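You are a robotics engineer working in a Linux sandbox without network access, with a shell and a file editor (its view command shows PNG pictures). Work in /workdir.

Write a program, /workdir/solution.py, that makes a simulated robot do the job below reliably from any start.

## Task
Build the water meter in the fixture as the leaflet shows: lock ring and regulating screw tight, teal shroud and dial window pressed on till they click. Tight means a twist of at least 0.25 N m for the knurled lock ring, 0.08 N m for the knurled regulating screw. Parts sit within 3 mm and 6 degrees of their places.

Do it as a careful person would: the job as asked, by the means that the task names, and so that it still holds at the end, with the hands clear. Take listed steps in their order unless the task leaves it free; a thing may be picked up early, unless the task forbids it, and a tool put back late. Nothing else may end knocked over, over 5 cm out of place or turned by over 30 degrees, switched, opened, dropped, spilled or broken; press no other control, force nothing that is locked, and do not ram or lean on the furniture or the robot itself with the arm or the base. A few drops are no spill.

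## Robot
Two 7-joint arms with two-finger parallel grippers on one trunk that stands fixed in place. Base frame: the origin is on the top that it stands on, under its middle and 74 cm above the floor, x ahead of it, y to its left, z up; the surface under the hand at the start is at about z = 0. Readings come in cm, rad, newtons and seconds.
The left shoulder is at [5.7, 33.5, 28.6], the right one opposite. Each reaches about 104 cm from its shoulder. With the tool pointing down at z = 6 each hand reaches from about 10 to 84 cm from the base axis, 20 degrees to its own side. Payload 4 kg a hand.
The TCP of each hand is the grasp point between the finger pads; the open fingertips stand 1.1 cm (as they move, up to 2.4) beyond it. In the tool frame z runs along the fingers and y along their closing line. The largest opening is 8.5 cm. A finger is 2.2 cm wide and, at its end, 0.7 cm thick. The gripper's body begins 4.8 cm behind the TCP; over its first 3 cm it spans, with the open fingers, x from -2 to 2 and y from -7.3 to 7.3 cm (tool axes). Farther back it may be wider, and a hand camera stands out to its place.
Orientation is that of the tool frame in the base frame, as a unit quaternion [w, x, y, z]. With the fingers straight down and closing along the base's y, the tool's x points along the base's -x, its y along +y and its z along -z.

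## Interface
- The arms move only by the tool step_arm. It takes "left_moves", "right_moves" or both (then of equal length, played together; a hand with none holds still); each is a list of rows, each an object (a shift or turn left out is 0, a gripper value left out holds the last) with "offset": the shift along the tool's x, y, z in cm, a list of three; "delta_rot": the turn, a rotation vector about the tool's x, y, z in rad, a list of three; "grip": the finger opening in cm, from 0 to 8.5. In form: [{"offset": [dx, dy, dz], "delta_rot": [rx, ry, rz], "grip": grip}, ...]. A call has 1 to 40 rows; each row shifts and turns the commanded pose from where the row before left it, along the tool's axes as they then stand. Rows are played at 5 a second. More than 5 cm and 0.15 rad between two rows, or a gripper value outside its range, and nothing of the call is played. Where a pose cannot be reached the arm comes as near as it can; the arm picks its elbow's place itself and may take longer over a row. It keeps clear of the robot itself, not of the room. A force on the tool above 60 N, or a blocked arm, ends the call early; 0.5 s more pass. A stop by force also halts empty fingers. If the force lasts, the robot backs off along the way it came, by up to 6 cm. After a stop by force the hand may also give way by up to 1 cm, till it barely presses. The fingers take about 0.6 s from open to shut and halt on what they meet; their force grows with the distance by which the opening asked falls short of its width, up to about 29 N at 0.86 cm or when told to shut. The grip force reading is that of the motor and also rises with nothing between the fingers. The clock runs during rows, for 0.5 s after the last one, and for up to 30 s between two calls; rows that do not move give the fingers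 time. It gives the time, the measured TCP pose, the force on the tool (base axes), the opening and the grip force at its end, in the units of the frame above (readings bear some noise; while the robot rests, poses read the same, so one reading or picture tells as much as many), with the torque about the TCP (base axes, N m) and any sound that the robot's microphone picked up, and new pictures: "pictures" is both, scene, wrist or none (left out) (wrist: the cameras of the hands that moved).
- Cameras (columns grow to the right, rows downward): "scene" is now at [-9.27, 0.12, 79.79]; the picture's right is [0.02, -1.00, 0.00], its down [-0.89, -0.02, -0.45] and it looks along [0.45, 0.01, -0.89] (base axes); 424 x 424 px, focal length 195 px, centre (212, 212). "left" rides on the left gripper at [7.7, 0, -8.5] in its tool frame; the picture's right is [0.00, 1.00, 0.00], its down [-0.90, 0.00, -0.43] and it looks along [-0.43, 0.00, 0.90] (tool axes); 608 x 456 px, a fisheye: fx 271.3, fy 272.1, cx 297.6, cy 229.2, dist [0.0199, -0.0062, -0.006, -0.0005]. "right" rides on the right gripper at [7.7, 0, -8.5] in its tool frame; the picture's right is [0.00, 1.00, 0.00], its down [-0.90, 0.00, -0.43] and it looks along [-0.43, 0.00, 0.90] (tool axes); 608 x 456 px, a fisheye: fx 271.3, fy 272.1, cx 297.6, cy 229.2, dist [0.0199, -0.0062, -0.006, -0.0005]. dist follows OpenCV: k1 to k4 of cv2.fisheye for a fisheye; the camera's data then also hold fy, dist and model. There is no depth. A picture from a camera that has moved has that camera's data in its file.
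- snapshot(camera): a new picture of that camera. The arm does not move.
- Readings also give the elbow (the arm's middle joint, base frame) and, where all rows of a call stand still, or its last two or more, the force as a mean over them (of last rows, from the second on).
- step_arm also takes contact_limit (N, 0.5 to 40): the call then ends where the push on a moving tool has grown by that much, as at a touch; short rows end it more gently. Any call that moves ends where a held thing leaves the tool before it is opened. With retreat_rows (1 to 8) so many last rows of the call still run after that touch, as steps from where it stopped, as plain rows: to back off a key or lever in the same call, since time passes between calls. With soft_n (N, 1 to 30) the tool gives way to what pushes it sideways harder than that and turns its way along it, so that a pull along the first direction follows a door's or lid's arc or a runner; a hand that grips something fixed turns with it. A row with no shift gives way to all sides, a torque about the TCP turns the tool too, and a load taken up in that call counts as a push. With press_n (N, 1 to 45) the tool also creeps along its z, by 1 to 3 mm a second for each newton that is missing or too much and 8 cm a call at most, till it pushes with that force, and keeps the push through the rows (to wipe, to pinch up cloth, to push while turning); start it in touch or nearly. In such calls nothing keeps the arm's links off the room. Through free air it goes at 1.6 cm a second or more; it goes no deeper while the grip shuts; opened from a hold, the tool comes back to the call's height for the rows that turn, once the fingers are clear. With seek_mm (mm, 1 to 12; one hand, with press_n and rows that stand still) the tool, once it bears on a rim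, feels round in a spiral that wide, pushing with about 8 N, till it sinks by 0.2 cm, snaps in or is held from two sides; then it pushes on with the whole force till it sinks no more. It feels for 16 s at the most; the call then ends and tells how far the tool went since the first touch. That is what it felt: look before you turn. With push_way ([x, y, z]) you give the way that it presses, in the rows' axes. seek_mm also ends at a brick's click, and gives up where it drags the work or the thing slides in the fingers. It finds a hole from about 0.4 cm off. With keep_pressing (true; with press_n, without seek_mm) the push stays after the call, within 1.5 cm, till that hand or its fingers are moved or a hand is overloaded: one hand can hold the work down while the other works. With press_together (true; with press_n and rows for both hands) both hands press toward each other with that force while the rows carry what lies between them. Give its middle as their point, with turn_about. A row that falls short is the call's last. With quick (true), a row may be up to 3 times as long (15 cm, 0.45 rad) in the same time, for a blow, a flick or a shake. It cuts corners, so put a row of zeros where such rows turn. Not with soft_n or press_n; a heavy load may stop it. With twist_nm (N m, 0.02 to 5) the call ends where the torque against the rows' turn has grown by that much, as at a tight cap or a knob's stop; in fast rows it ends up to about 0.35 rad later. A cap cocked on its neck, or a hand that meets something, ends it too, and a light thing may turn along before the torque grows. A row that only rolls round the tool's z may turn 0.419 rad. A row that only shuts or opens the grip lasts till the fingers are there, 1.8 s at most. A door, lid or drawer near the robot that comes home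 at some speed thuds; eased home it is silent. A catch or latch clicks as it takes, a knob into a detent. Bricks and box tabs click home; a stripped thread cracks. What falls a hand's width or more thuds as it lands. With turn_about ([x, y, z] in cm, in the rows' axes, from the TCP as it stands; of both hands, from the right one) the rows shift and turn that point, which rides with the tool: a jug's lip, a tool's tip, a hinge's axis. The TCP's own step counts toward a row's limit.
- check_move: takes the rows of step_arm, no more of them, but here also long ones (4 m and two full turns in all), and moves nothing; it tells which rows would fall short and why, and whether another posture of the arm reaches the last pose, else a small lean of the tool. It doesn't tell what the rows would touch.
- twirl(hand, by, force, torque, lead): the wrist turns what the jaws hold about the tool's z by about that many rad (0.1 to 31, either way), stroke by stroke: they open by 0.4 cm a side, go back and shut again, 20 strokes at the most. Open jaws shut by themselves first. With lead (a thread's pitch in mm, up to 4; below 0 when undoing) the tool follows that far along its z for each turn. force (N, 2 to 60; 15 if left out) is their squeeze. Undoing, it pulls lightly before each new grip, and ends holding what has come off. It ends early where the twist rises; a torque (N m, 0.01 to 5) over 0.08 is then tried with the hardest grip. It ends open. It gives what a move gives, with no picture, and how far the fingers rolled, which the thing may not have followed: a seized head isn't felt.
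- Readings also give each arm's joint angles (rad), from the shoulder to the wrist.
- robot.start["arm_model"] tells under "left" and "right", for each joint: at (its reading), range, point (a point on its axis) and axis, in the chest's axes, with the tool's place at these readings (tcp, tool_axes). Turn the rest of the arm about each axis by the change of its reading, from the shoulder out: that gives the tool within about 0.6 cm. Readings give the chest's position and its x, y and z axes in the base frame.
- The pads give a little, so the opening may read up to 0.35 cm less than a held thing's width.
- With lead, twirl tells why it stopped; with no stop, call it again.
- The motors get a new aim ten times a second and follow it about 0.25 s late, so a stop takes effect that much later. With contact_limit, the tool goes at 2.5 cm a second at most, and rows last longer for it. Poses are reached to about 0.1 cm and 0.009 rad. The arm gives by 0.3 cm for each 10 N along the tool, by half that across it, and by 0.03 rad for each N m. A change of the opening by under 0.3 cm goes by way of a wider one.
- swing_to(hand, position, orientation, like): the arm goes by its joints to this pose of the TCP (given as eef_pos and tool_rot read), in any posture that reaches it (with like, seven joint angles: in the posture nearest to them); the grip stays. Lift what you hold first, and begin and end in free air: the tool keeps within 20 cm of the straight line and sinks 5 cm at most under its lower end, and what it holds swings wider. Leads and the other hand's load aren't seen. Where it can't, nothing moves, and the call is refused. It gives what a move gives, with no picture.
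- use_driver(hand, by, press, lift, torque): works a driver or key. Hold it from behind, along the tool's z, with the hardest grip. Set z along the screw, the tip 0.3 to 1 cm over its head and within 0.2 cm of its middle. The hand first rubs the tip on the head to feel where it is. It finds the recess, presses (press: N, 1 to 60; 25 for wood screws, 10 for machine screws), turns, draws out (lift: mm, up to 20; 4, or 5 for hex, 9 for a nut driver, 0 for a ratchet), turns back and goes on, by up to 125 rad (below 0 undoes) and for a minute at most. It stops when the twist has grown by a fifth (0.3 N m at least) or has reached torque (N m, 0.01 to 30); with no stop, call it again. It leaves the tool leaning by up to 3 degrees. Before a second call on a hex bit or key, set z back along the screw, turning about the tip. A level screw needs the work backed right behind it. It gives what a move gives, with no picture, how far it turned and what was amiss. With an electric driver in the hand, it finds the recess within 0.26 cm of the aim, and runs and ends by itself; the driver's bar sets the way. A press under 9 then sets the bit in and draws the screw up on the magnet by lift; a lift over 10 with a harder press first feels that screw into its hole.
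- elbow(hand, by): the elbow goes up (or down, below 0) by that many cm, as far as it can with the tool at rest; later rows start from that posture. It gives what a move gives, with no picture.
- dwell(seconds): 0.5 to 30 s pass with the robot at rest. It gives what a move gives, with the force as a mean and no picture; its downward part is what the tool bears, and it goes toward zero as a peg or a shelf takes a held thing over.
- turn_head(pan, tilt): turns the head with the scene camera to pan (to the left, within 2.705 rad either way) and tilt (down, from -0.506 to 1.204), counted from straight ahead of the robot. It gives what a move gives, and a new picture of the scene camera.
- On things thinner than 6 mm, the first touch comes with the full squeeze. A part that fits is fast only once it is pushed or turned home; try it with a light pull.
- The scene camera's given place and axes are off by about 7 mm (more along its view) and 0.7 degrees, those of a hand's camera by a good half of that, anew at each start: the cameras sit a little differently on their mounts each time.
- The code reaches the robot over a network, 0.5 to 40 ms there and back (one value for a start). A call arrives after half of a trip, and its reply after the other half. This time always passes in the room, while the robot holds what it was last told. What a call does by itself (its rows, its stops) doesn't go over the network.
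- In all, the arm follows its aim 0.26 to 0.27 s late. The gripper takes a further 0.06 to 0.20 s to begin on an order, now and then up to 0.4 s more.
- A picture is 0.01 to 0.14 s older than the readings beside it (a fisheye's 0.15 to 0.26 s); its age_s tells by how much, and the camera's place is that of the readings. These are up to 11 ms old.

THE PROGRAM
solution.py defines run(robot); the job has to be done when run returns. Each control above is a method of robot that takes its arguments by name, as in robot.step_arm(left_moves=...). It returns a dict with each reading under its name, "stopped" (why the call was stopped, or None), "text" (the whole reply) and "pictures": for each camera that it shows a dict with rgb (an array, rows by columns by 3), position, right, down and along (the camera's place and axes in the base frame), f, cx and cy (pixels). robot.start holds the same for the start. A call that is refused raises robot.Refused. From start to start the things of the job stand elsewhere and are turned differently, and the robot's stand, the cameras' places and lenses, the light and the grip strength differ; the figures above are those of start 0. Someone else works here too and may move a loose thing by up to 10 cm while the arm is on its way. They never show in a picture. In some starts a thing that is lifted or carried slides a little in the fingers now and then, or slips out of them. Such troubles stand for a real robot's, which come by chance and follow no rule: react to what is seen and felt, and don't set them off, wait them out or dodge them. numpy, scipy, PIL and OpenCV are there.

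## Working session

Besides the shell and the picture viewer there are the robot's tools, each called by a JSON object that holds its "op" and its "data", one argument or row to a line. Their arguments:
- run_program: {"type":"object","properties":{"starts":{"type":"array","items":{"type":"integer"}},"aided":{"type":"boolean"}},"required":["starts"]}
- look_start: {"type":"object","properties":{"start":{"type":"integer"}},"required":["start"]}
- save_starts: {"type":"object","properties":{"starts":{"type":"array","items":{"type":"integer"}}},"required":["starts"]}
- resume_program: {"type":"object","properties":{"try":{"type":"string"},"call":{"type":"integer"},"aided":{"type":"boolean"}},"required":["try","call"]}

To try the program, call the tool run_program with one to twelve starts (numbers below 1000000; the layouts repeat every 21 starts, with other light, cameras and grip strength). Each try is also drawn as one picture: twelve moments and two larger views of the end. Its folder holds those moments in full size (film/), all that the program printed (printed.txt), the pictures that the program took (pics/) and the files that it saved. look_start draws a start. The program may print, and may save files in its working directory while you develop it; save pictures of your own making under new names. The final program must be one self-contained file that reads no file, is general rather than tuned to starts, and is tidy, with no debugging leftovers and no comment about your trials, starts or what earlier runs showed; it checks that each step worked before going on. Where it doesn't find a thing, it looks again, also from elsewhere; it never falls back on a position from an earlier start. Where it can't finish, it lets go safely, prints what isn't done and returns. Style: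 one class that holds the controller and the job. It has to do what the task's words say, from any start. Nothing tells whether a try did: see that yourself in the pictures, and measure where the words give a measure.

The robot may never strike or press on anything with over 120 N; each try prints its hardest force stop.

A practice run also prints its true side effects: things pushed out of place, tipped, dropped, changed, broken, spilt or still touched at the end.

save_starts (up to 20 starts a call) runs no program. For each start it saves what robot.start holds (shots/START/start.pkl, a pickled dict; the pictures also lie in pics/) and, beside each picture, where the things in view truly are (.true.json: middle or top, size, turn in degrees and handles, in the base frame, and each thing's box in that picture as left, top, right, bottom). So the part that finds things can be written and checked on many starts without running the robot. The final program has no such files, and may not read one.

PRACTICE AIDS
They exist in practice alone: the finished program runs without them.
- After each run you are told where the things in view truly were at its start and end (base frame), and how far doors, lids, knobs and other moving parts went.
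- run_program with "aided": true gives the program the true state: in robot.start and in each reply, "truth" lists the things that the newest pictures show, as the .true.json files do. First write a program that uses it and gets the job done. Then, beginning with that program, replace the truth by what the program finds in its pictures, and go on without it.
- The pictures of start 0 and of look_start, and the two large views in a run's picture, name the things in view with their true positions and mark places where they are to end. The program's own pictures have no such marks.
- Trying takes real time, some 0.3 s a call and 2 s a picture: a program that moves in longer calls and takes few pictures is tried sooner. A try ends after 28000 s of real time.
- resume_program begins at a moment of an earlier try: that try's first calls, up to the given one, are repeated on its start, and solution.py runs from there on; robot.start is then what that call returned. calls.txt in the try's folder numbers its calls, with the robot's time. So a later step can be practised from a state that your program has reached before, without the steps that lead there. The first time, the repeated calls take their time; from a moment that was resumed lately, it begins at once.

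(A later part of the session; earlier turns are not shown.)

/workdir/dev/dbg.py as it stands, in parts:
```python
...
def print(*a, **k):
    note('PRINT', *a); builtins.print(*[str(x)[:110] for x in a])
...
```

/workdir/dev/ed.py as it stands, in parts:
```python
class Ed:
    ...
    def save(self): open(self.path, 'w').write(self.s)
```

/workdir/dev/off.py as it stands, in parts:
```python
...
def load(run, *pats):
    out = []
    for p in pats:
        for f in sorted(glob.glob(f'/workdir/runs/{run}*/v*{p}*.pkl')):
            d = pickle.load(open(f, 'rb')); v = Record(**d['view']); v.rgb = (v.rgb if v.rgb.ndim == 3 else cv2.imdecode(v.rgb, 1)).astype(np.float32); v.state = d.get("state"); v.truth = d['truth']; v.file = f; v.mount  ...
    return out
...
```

```bash
cd /workdir && cat > dev/z1.py <<'EOF'
import sys, glob, os
from PIL import Image, ImageDraw
run, lo, hi, out = sys.argv[1], int(sys.argv[2]), int(sys.argv[3]), sys.argv[4]
fs = [f for f in sorted(glob.glob(f"runs/{run}/pics/*.png")) if lo <= int(os.path.basename(f)[:3]) <= hi and "scene" not in f]
W, H, C = 380, 285, 5
im = Image.new("RGB", (W*C, H*((len(fs)+C-1)//C)))
for i, f in enumerate(fs):
    p = Image.open(f).convert("RGB").resize((W, H))
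    ImageDraw.Draw(p).text((4, 4), os.path.basename(f), fill=(255, 255, 0))
    im.paste(p, (W*(i % C), H*(i//C)))
im.save(out)
print(len(fs))
EOF
python dev/z1.py 054_start121 90 210 pics/z121.png; for r in 122 125 127 124 128; do echo $r; ls runs/054_start$r/pics/*.png | xargs -n1 basename | tr '\n' ' ' | sed 's/.png//g'; echo; done
```

```text
17
122
000_left 000_right 000_scene 007_scene 009_scene 014_right 017_right 021_right 025_right 028_right 034_left 038_left 041_left 045_left 048_left 053_left 058_left 062_left 068_right 073_right 078_right 084_left 095_left 099_left 113_left 117_left 123_right 129_left 133_left 143_left 148_left 160_left 164_left 170_right 185_right 189_right 193_right 198_right 202_right 207_right 216_right 221_right 234_right 239_right 244_left 254_left 258_left 269_left 273_left 278_left 288_left 292_left 303_left 307_left 313_right 317_right 330_right 334_right 344_right 348_right 353_right 361_right 365_right 378_right 382_right 386_right 399_right 409_right 413_right 417_right 422_right 426_right 430_right 434_right 439_right 443_right 447_right 451_right 455_right 460_right 464_right 468_right 472_right 476_right 481_right 485_right 489_right 493_right 497_right 501_right 505_right 510_right 514_right 518_right 522_right 526_right 534_right 542_right 547_right 551_right 555_right 560_left 565_left 570_left 597_right 601_right 606_right 610_right 622_right 626_right 637_right 642_right 646_right 655_right 668_right 674_right 679_right 691_right 695_right 700_right 706_right 710_right 720_right 724_right 728_right 741_right 754_right 760_right 764_right 780_right 785_right 790_left 797_left 801_left 822_left 827_left 832_right 837_left 841_left 850_left 863_left 871_left 875_left 972_right 978_left 
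125
000_left 000_right 000_scene 006_scene 008_scene 014_right 018_right 021_right 025_right 028_right 036_left 039_left 043_left 046_left 050_left 055_left 060_left 064_left 069_left 076_right 081_right 086_right 100_right 104_right 117_right 122_right 127_right 131_right 137_left 144_left 148_left 162_left 166_left 172_right 182_right 186_right 198_right 202_right 208_left 215_left 229_left 234_left 242_left 246_left 257_left 261_left 266_left 275_left 279_left 293_left 297_left 312_left 317_left 321_left 325_left 337_left 341_left 351_left 356_left 360_left 374_left 378_left 382_left 386_left 390_left 394_left 402_left 406_left 411_left 422_left 426_left 430_left 438_left 443_left 454_left 458_left 462_left 475_left 479_left 492_left 496_left 500_left 510_left 515_left 525_left 529_left 533_left 544_left 549_left 564_left 568_left 574_right 583_right 587_right 603_right 608_right 612_right 616_right 620_right 631_right 635_right 749_right 753_right 
127
000_left 000_right 000_scene 006_scene 008_scene 014_right 018_right 021_right 025_right 028_right 036_left 039_left 043_left 046_left 050_left 055_left 060_left 064_left 069_left 076_right 081_right 086_right 095_right 100_right 114_right 119_right 124_right 128_right 134_left 145_left 149_left 162_left 167_left 173_right 183_right 188_right 199_right 204_right 209_left 226_left 231_left 235_left 239_left 243_left 249_right 258_right 263_right 275_right 279_right 286_left 297_left 302_left 315_left 319_left 324_left 328_left 340_left 345_left 358_left 362_left 367_left 377_left 381_left 390_left 398_left 411_left 415_left 420_left 429_left 433_left 441_left 453_left 457_left 461_left 474_left 478_left 493_left 497_left 501_left 509_left 513_left 519_left 525_left 536_left 540_left 544_left 554_left 558_left 565_left 581_left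 585_left 590_right 598_right 602_right 621_right 625_right 629_right 633_right 637_right 650_right 654_right 768_right 772_right 
124
000_left 000_right 000_scene 007_scene 009_scene 014_right 017_right 021_right 024_right 028_right 036_left 039_left 043_left 046_left 050_left 055_left 059_left 064_left 070_right 075_right 080_right 086_left 097_left 101_left 117_left 121_left 127_right 133_left 137_left 148_left 153_left 167_left 171_left 176_left 183_left 188_left 199_left 204_left 208_left 212_left 217_left 223_left 228_left 238_left 243_left 247_left 256_left 260_left 271_left 275_left 279_left 284_left 295_left 299_left 311_left 315_left 321_right 331_right 335_right 340_right 346_right 357_right 361_right 366_right 372_right 376_right 386_right 391_right 395_right 404_right 414_right 420_right 424_right 430_right 436_right 440_right 449_right 463_right 475_right 480_right 495_right 499_right 503_right 511_right 516_right 526_right 530_right 534_right 545_right 550_right 565_right 569_right 574_right 589_left 593_left 597_left 601_left 605_left 610_left 618_left 622_left 637_left 642_left 647_right 652_left 656_left 667_left 680_left 684_left 691_left 695_left 809_right 814_left 
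128
000_left 000_right 000_scene 006_scene 008_scene 015_right 018_right 022_right 025_right 029_right 038_left 041_left 045_left 048_left 052_left 057_left 061_left 066_left 070_left 077_right 081_right 086_right 095_right 106_right 110_right 115_right 119_right 125_right 130_right 138_right 142_right 156_right 160_right 165_right 169_right 173_right 183_right 187_right 199_right 203_right 208_right 217_right 222_right 235_right 240_right 244_right 252_right 256_right 262_right 271_right 281_right 285_right 291_left 300_left 304_left 315_left 319_left 324_left 328_left 342_left 354_right 358_right 364_left 368_left 372_left 376_left 380_left 385_left 389_left 403_left 408_left 421_left 425_left 429_left 437_left 441_left 454_left 458_left 463_left 474_left 478_left 489_left 494_left 498_left 506_left 510_left 524_left 528_left 532_left 538_left 542_left 554_left 558_left 562_left 566_left 574_left 578_left 598_left 602_left 606_left 616_left 620_left 639_left 643_left 649_right 653_right 657_right 668_right 679_left 683_left 689_right 693_right 697_right 722_right 726_right 730_right 754_left 758_left 762_left 766_left 775_left 779_left 873_right 877_right 
```

View /workdir/pics/z121.png

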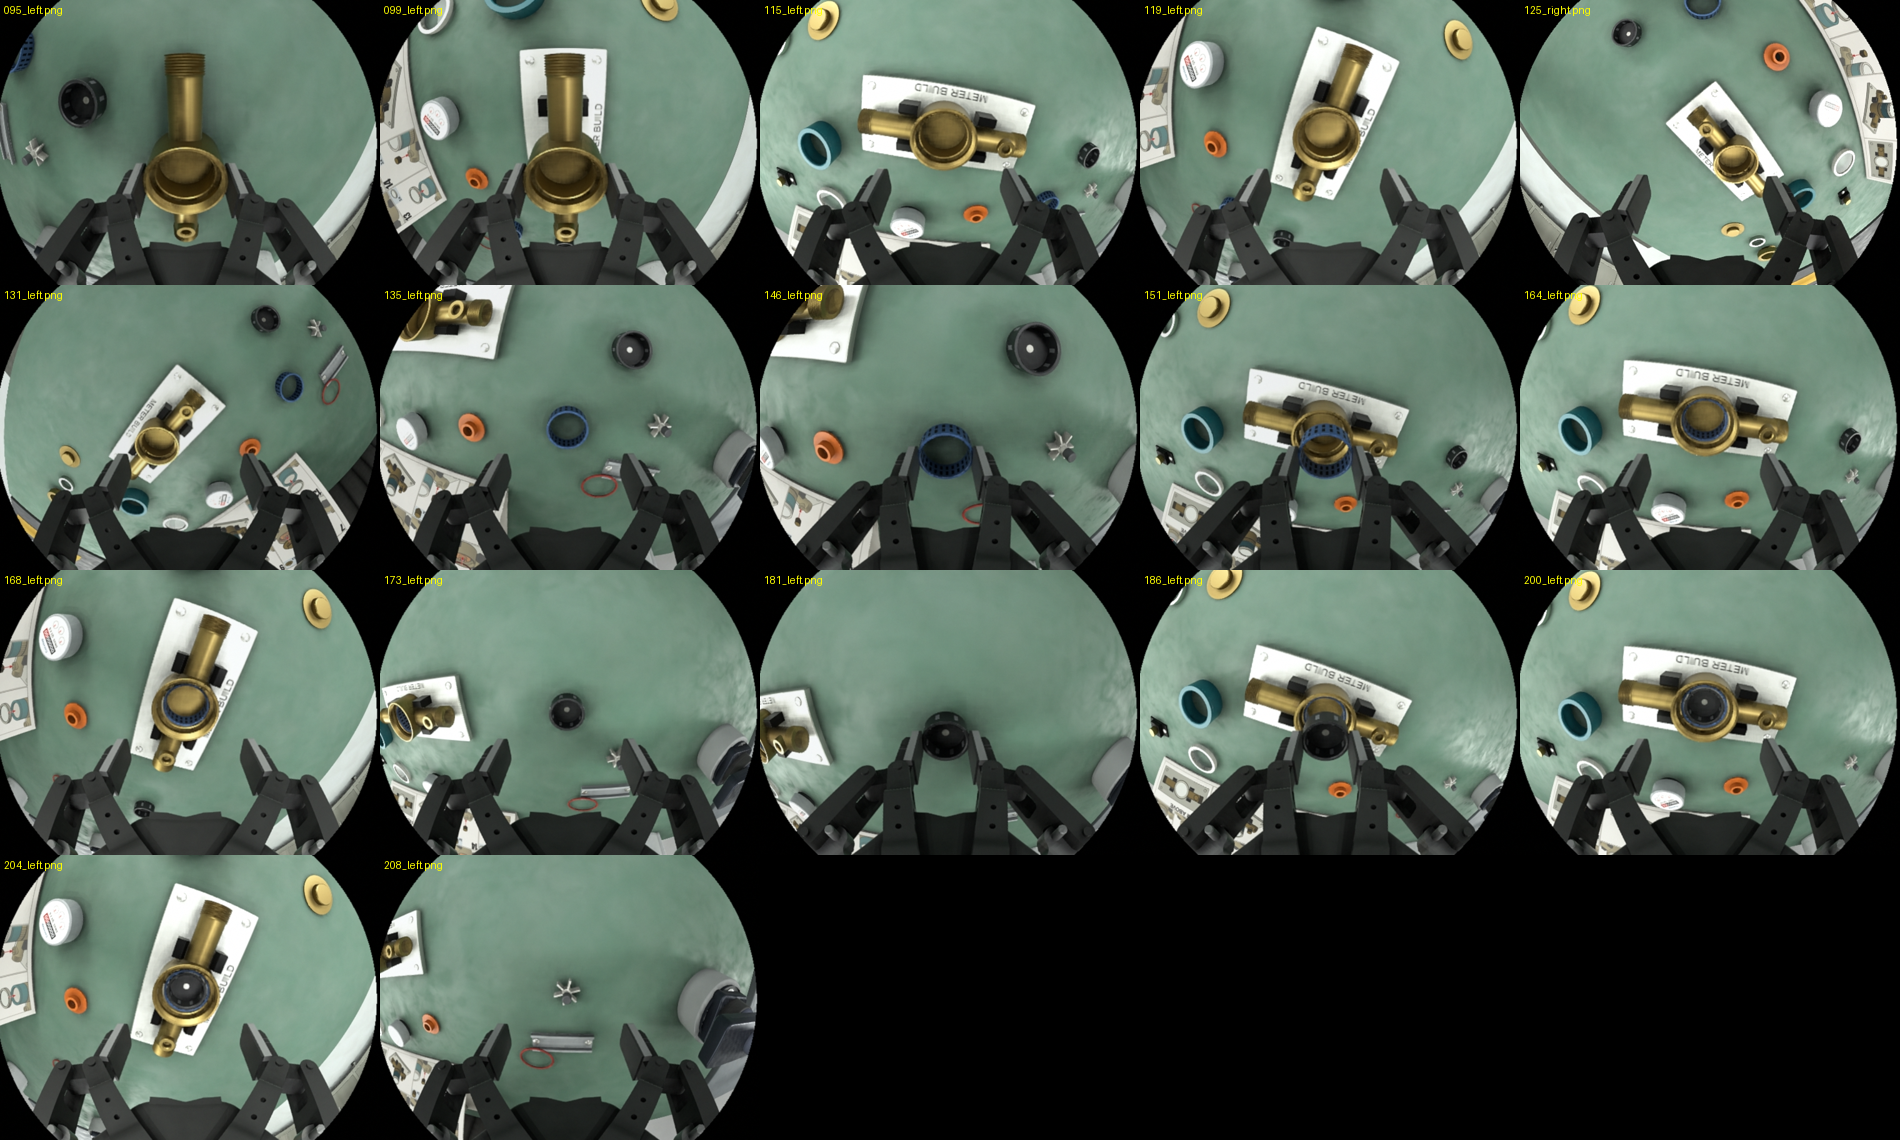

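```bash
cd /workdir && cat > dev/z2.py <<'EOF'
import sys, glob, os
from PIL import Image, ImageDraw
rows = [("121", 208, 243), ("122", 170, 202), ("127", 209, 243), ("125", 360, 394)]
W, H, C = 320, 240, 6
im = Image.new("RGB", (W*C, H*len(rows)))
for j, (s, lo, hi) in enumerate(rows):
    fs = [f for f in sorted(glob.glob(f"runs/054_start{s}/pics/*.png")) if lo <= int(os.path.basename(f)[:3]) <= hi and "scene" not in f]
    for i, f in enumerate(fs[:C]):
        p = Image.open(f).convert("RGB").resize((W, H))
        ImageDraw.Draw(p).text((4, 4), s + " " + os.path.basename(f), fill=(255, 255, 0))
        im.paste(p, (W*i, H*j))
im.save("pics/z2.png")
EOF
python dev/z2.py
```

```text
(no output)
```

View /workdir/pics/z2.png

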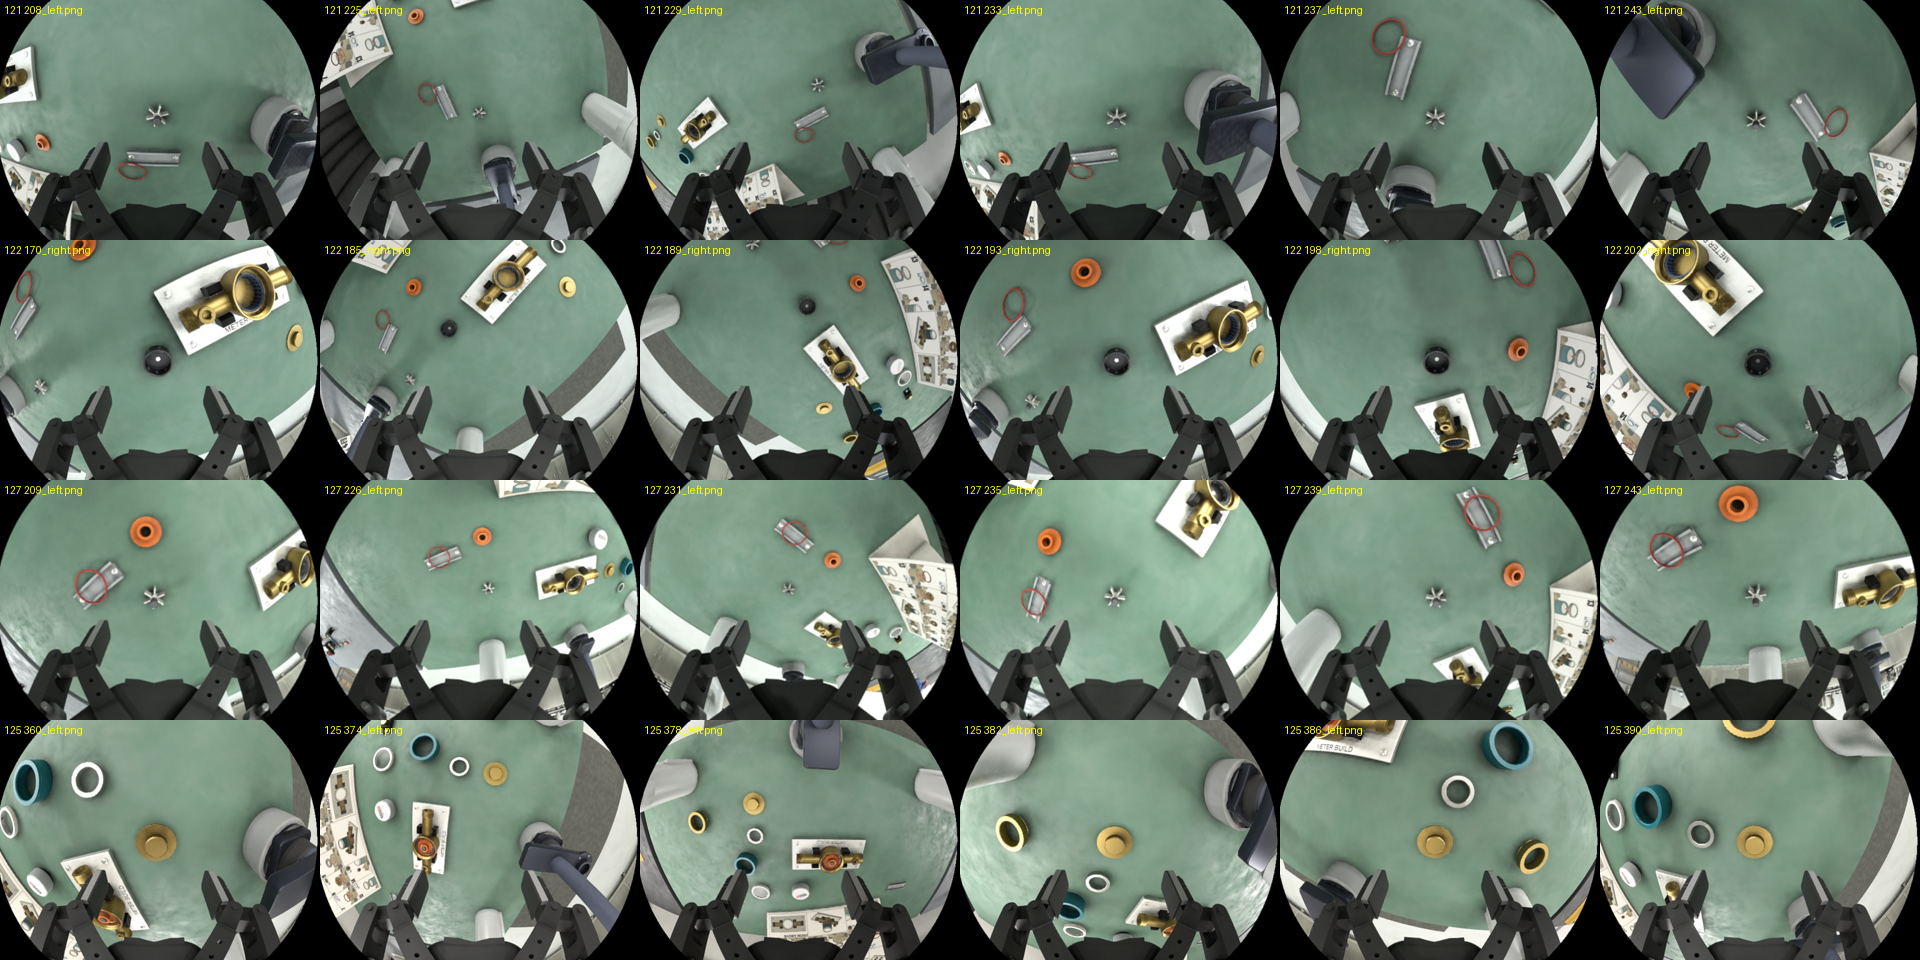

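```bash
cd /workdir && cat > dev/z3.py <<'EOF'
import json, numpy as np, cv2
def ground(s, pic, px, z):
    c = json.load(open(f"runs/054_start{s}/pics/{pic}.json"))
    K = np.array([[c["f"] if "f" in c else c["fx"], 0, c["cx"]], [0, c["fy"], c["cy"]], [0, 0, 1.0]])
    u = cv2.fisheye.undistortPoints(np.array([[px]], float)*1.9, K, np.array(c["dist"], float))[0, 0]
    d = u[0]*np.array(c["right"]) + u[1]*np.array(c["down"]) + np.array(c["along"])
    p = np.array(c["position"])
    return p + d*(z-p[2])/d[2]
for s, a, pa, b, pb in [(121, "208_left", (157,115), "233_left", (156,118)), (122, "170_right", (157,120), "193_right", (156,121)),
                        (127, "209_left", (153,117), "235_left", (155,117)), (125, "360_left", (156,122), "382_left", (155,122))]:
    A, B = ground(s, a, pa, 1.2), ground(s, b, pb, 1.2)
    print(s, A.round(1), B.round(1), np.linalg.norm(A-B).round(1))
EOF
python dev/z3.py; cmp solution.py dev/final_v7.py && cmp solution.py runs/054_start140/solution.py && echo "delivered file = tested file"
```

```text
121 [20.8 -0.9  1.2] [15.7  0.   1.2] 5.1
122 [ 36.8 -10.7   1.2] [33.7 -5.2  1.2] 6.3
127 [36.5 28.1  1.2] [31.3 26.4  1.2] 5.5
125 [17.  -3.9  1.2] [ 14.5 -13.6   1.2] 10.0
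delivered file = tested file
```

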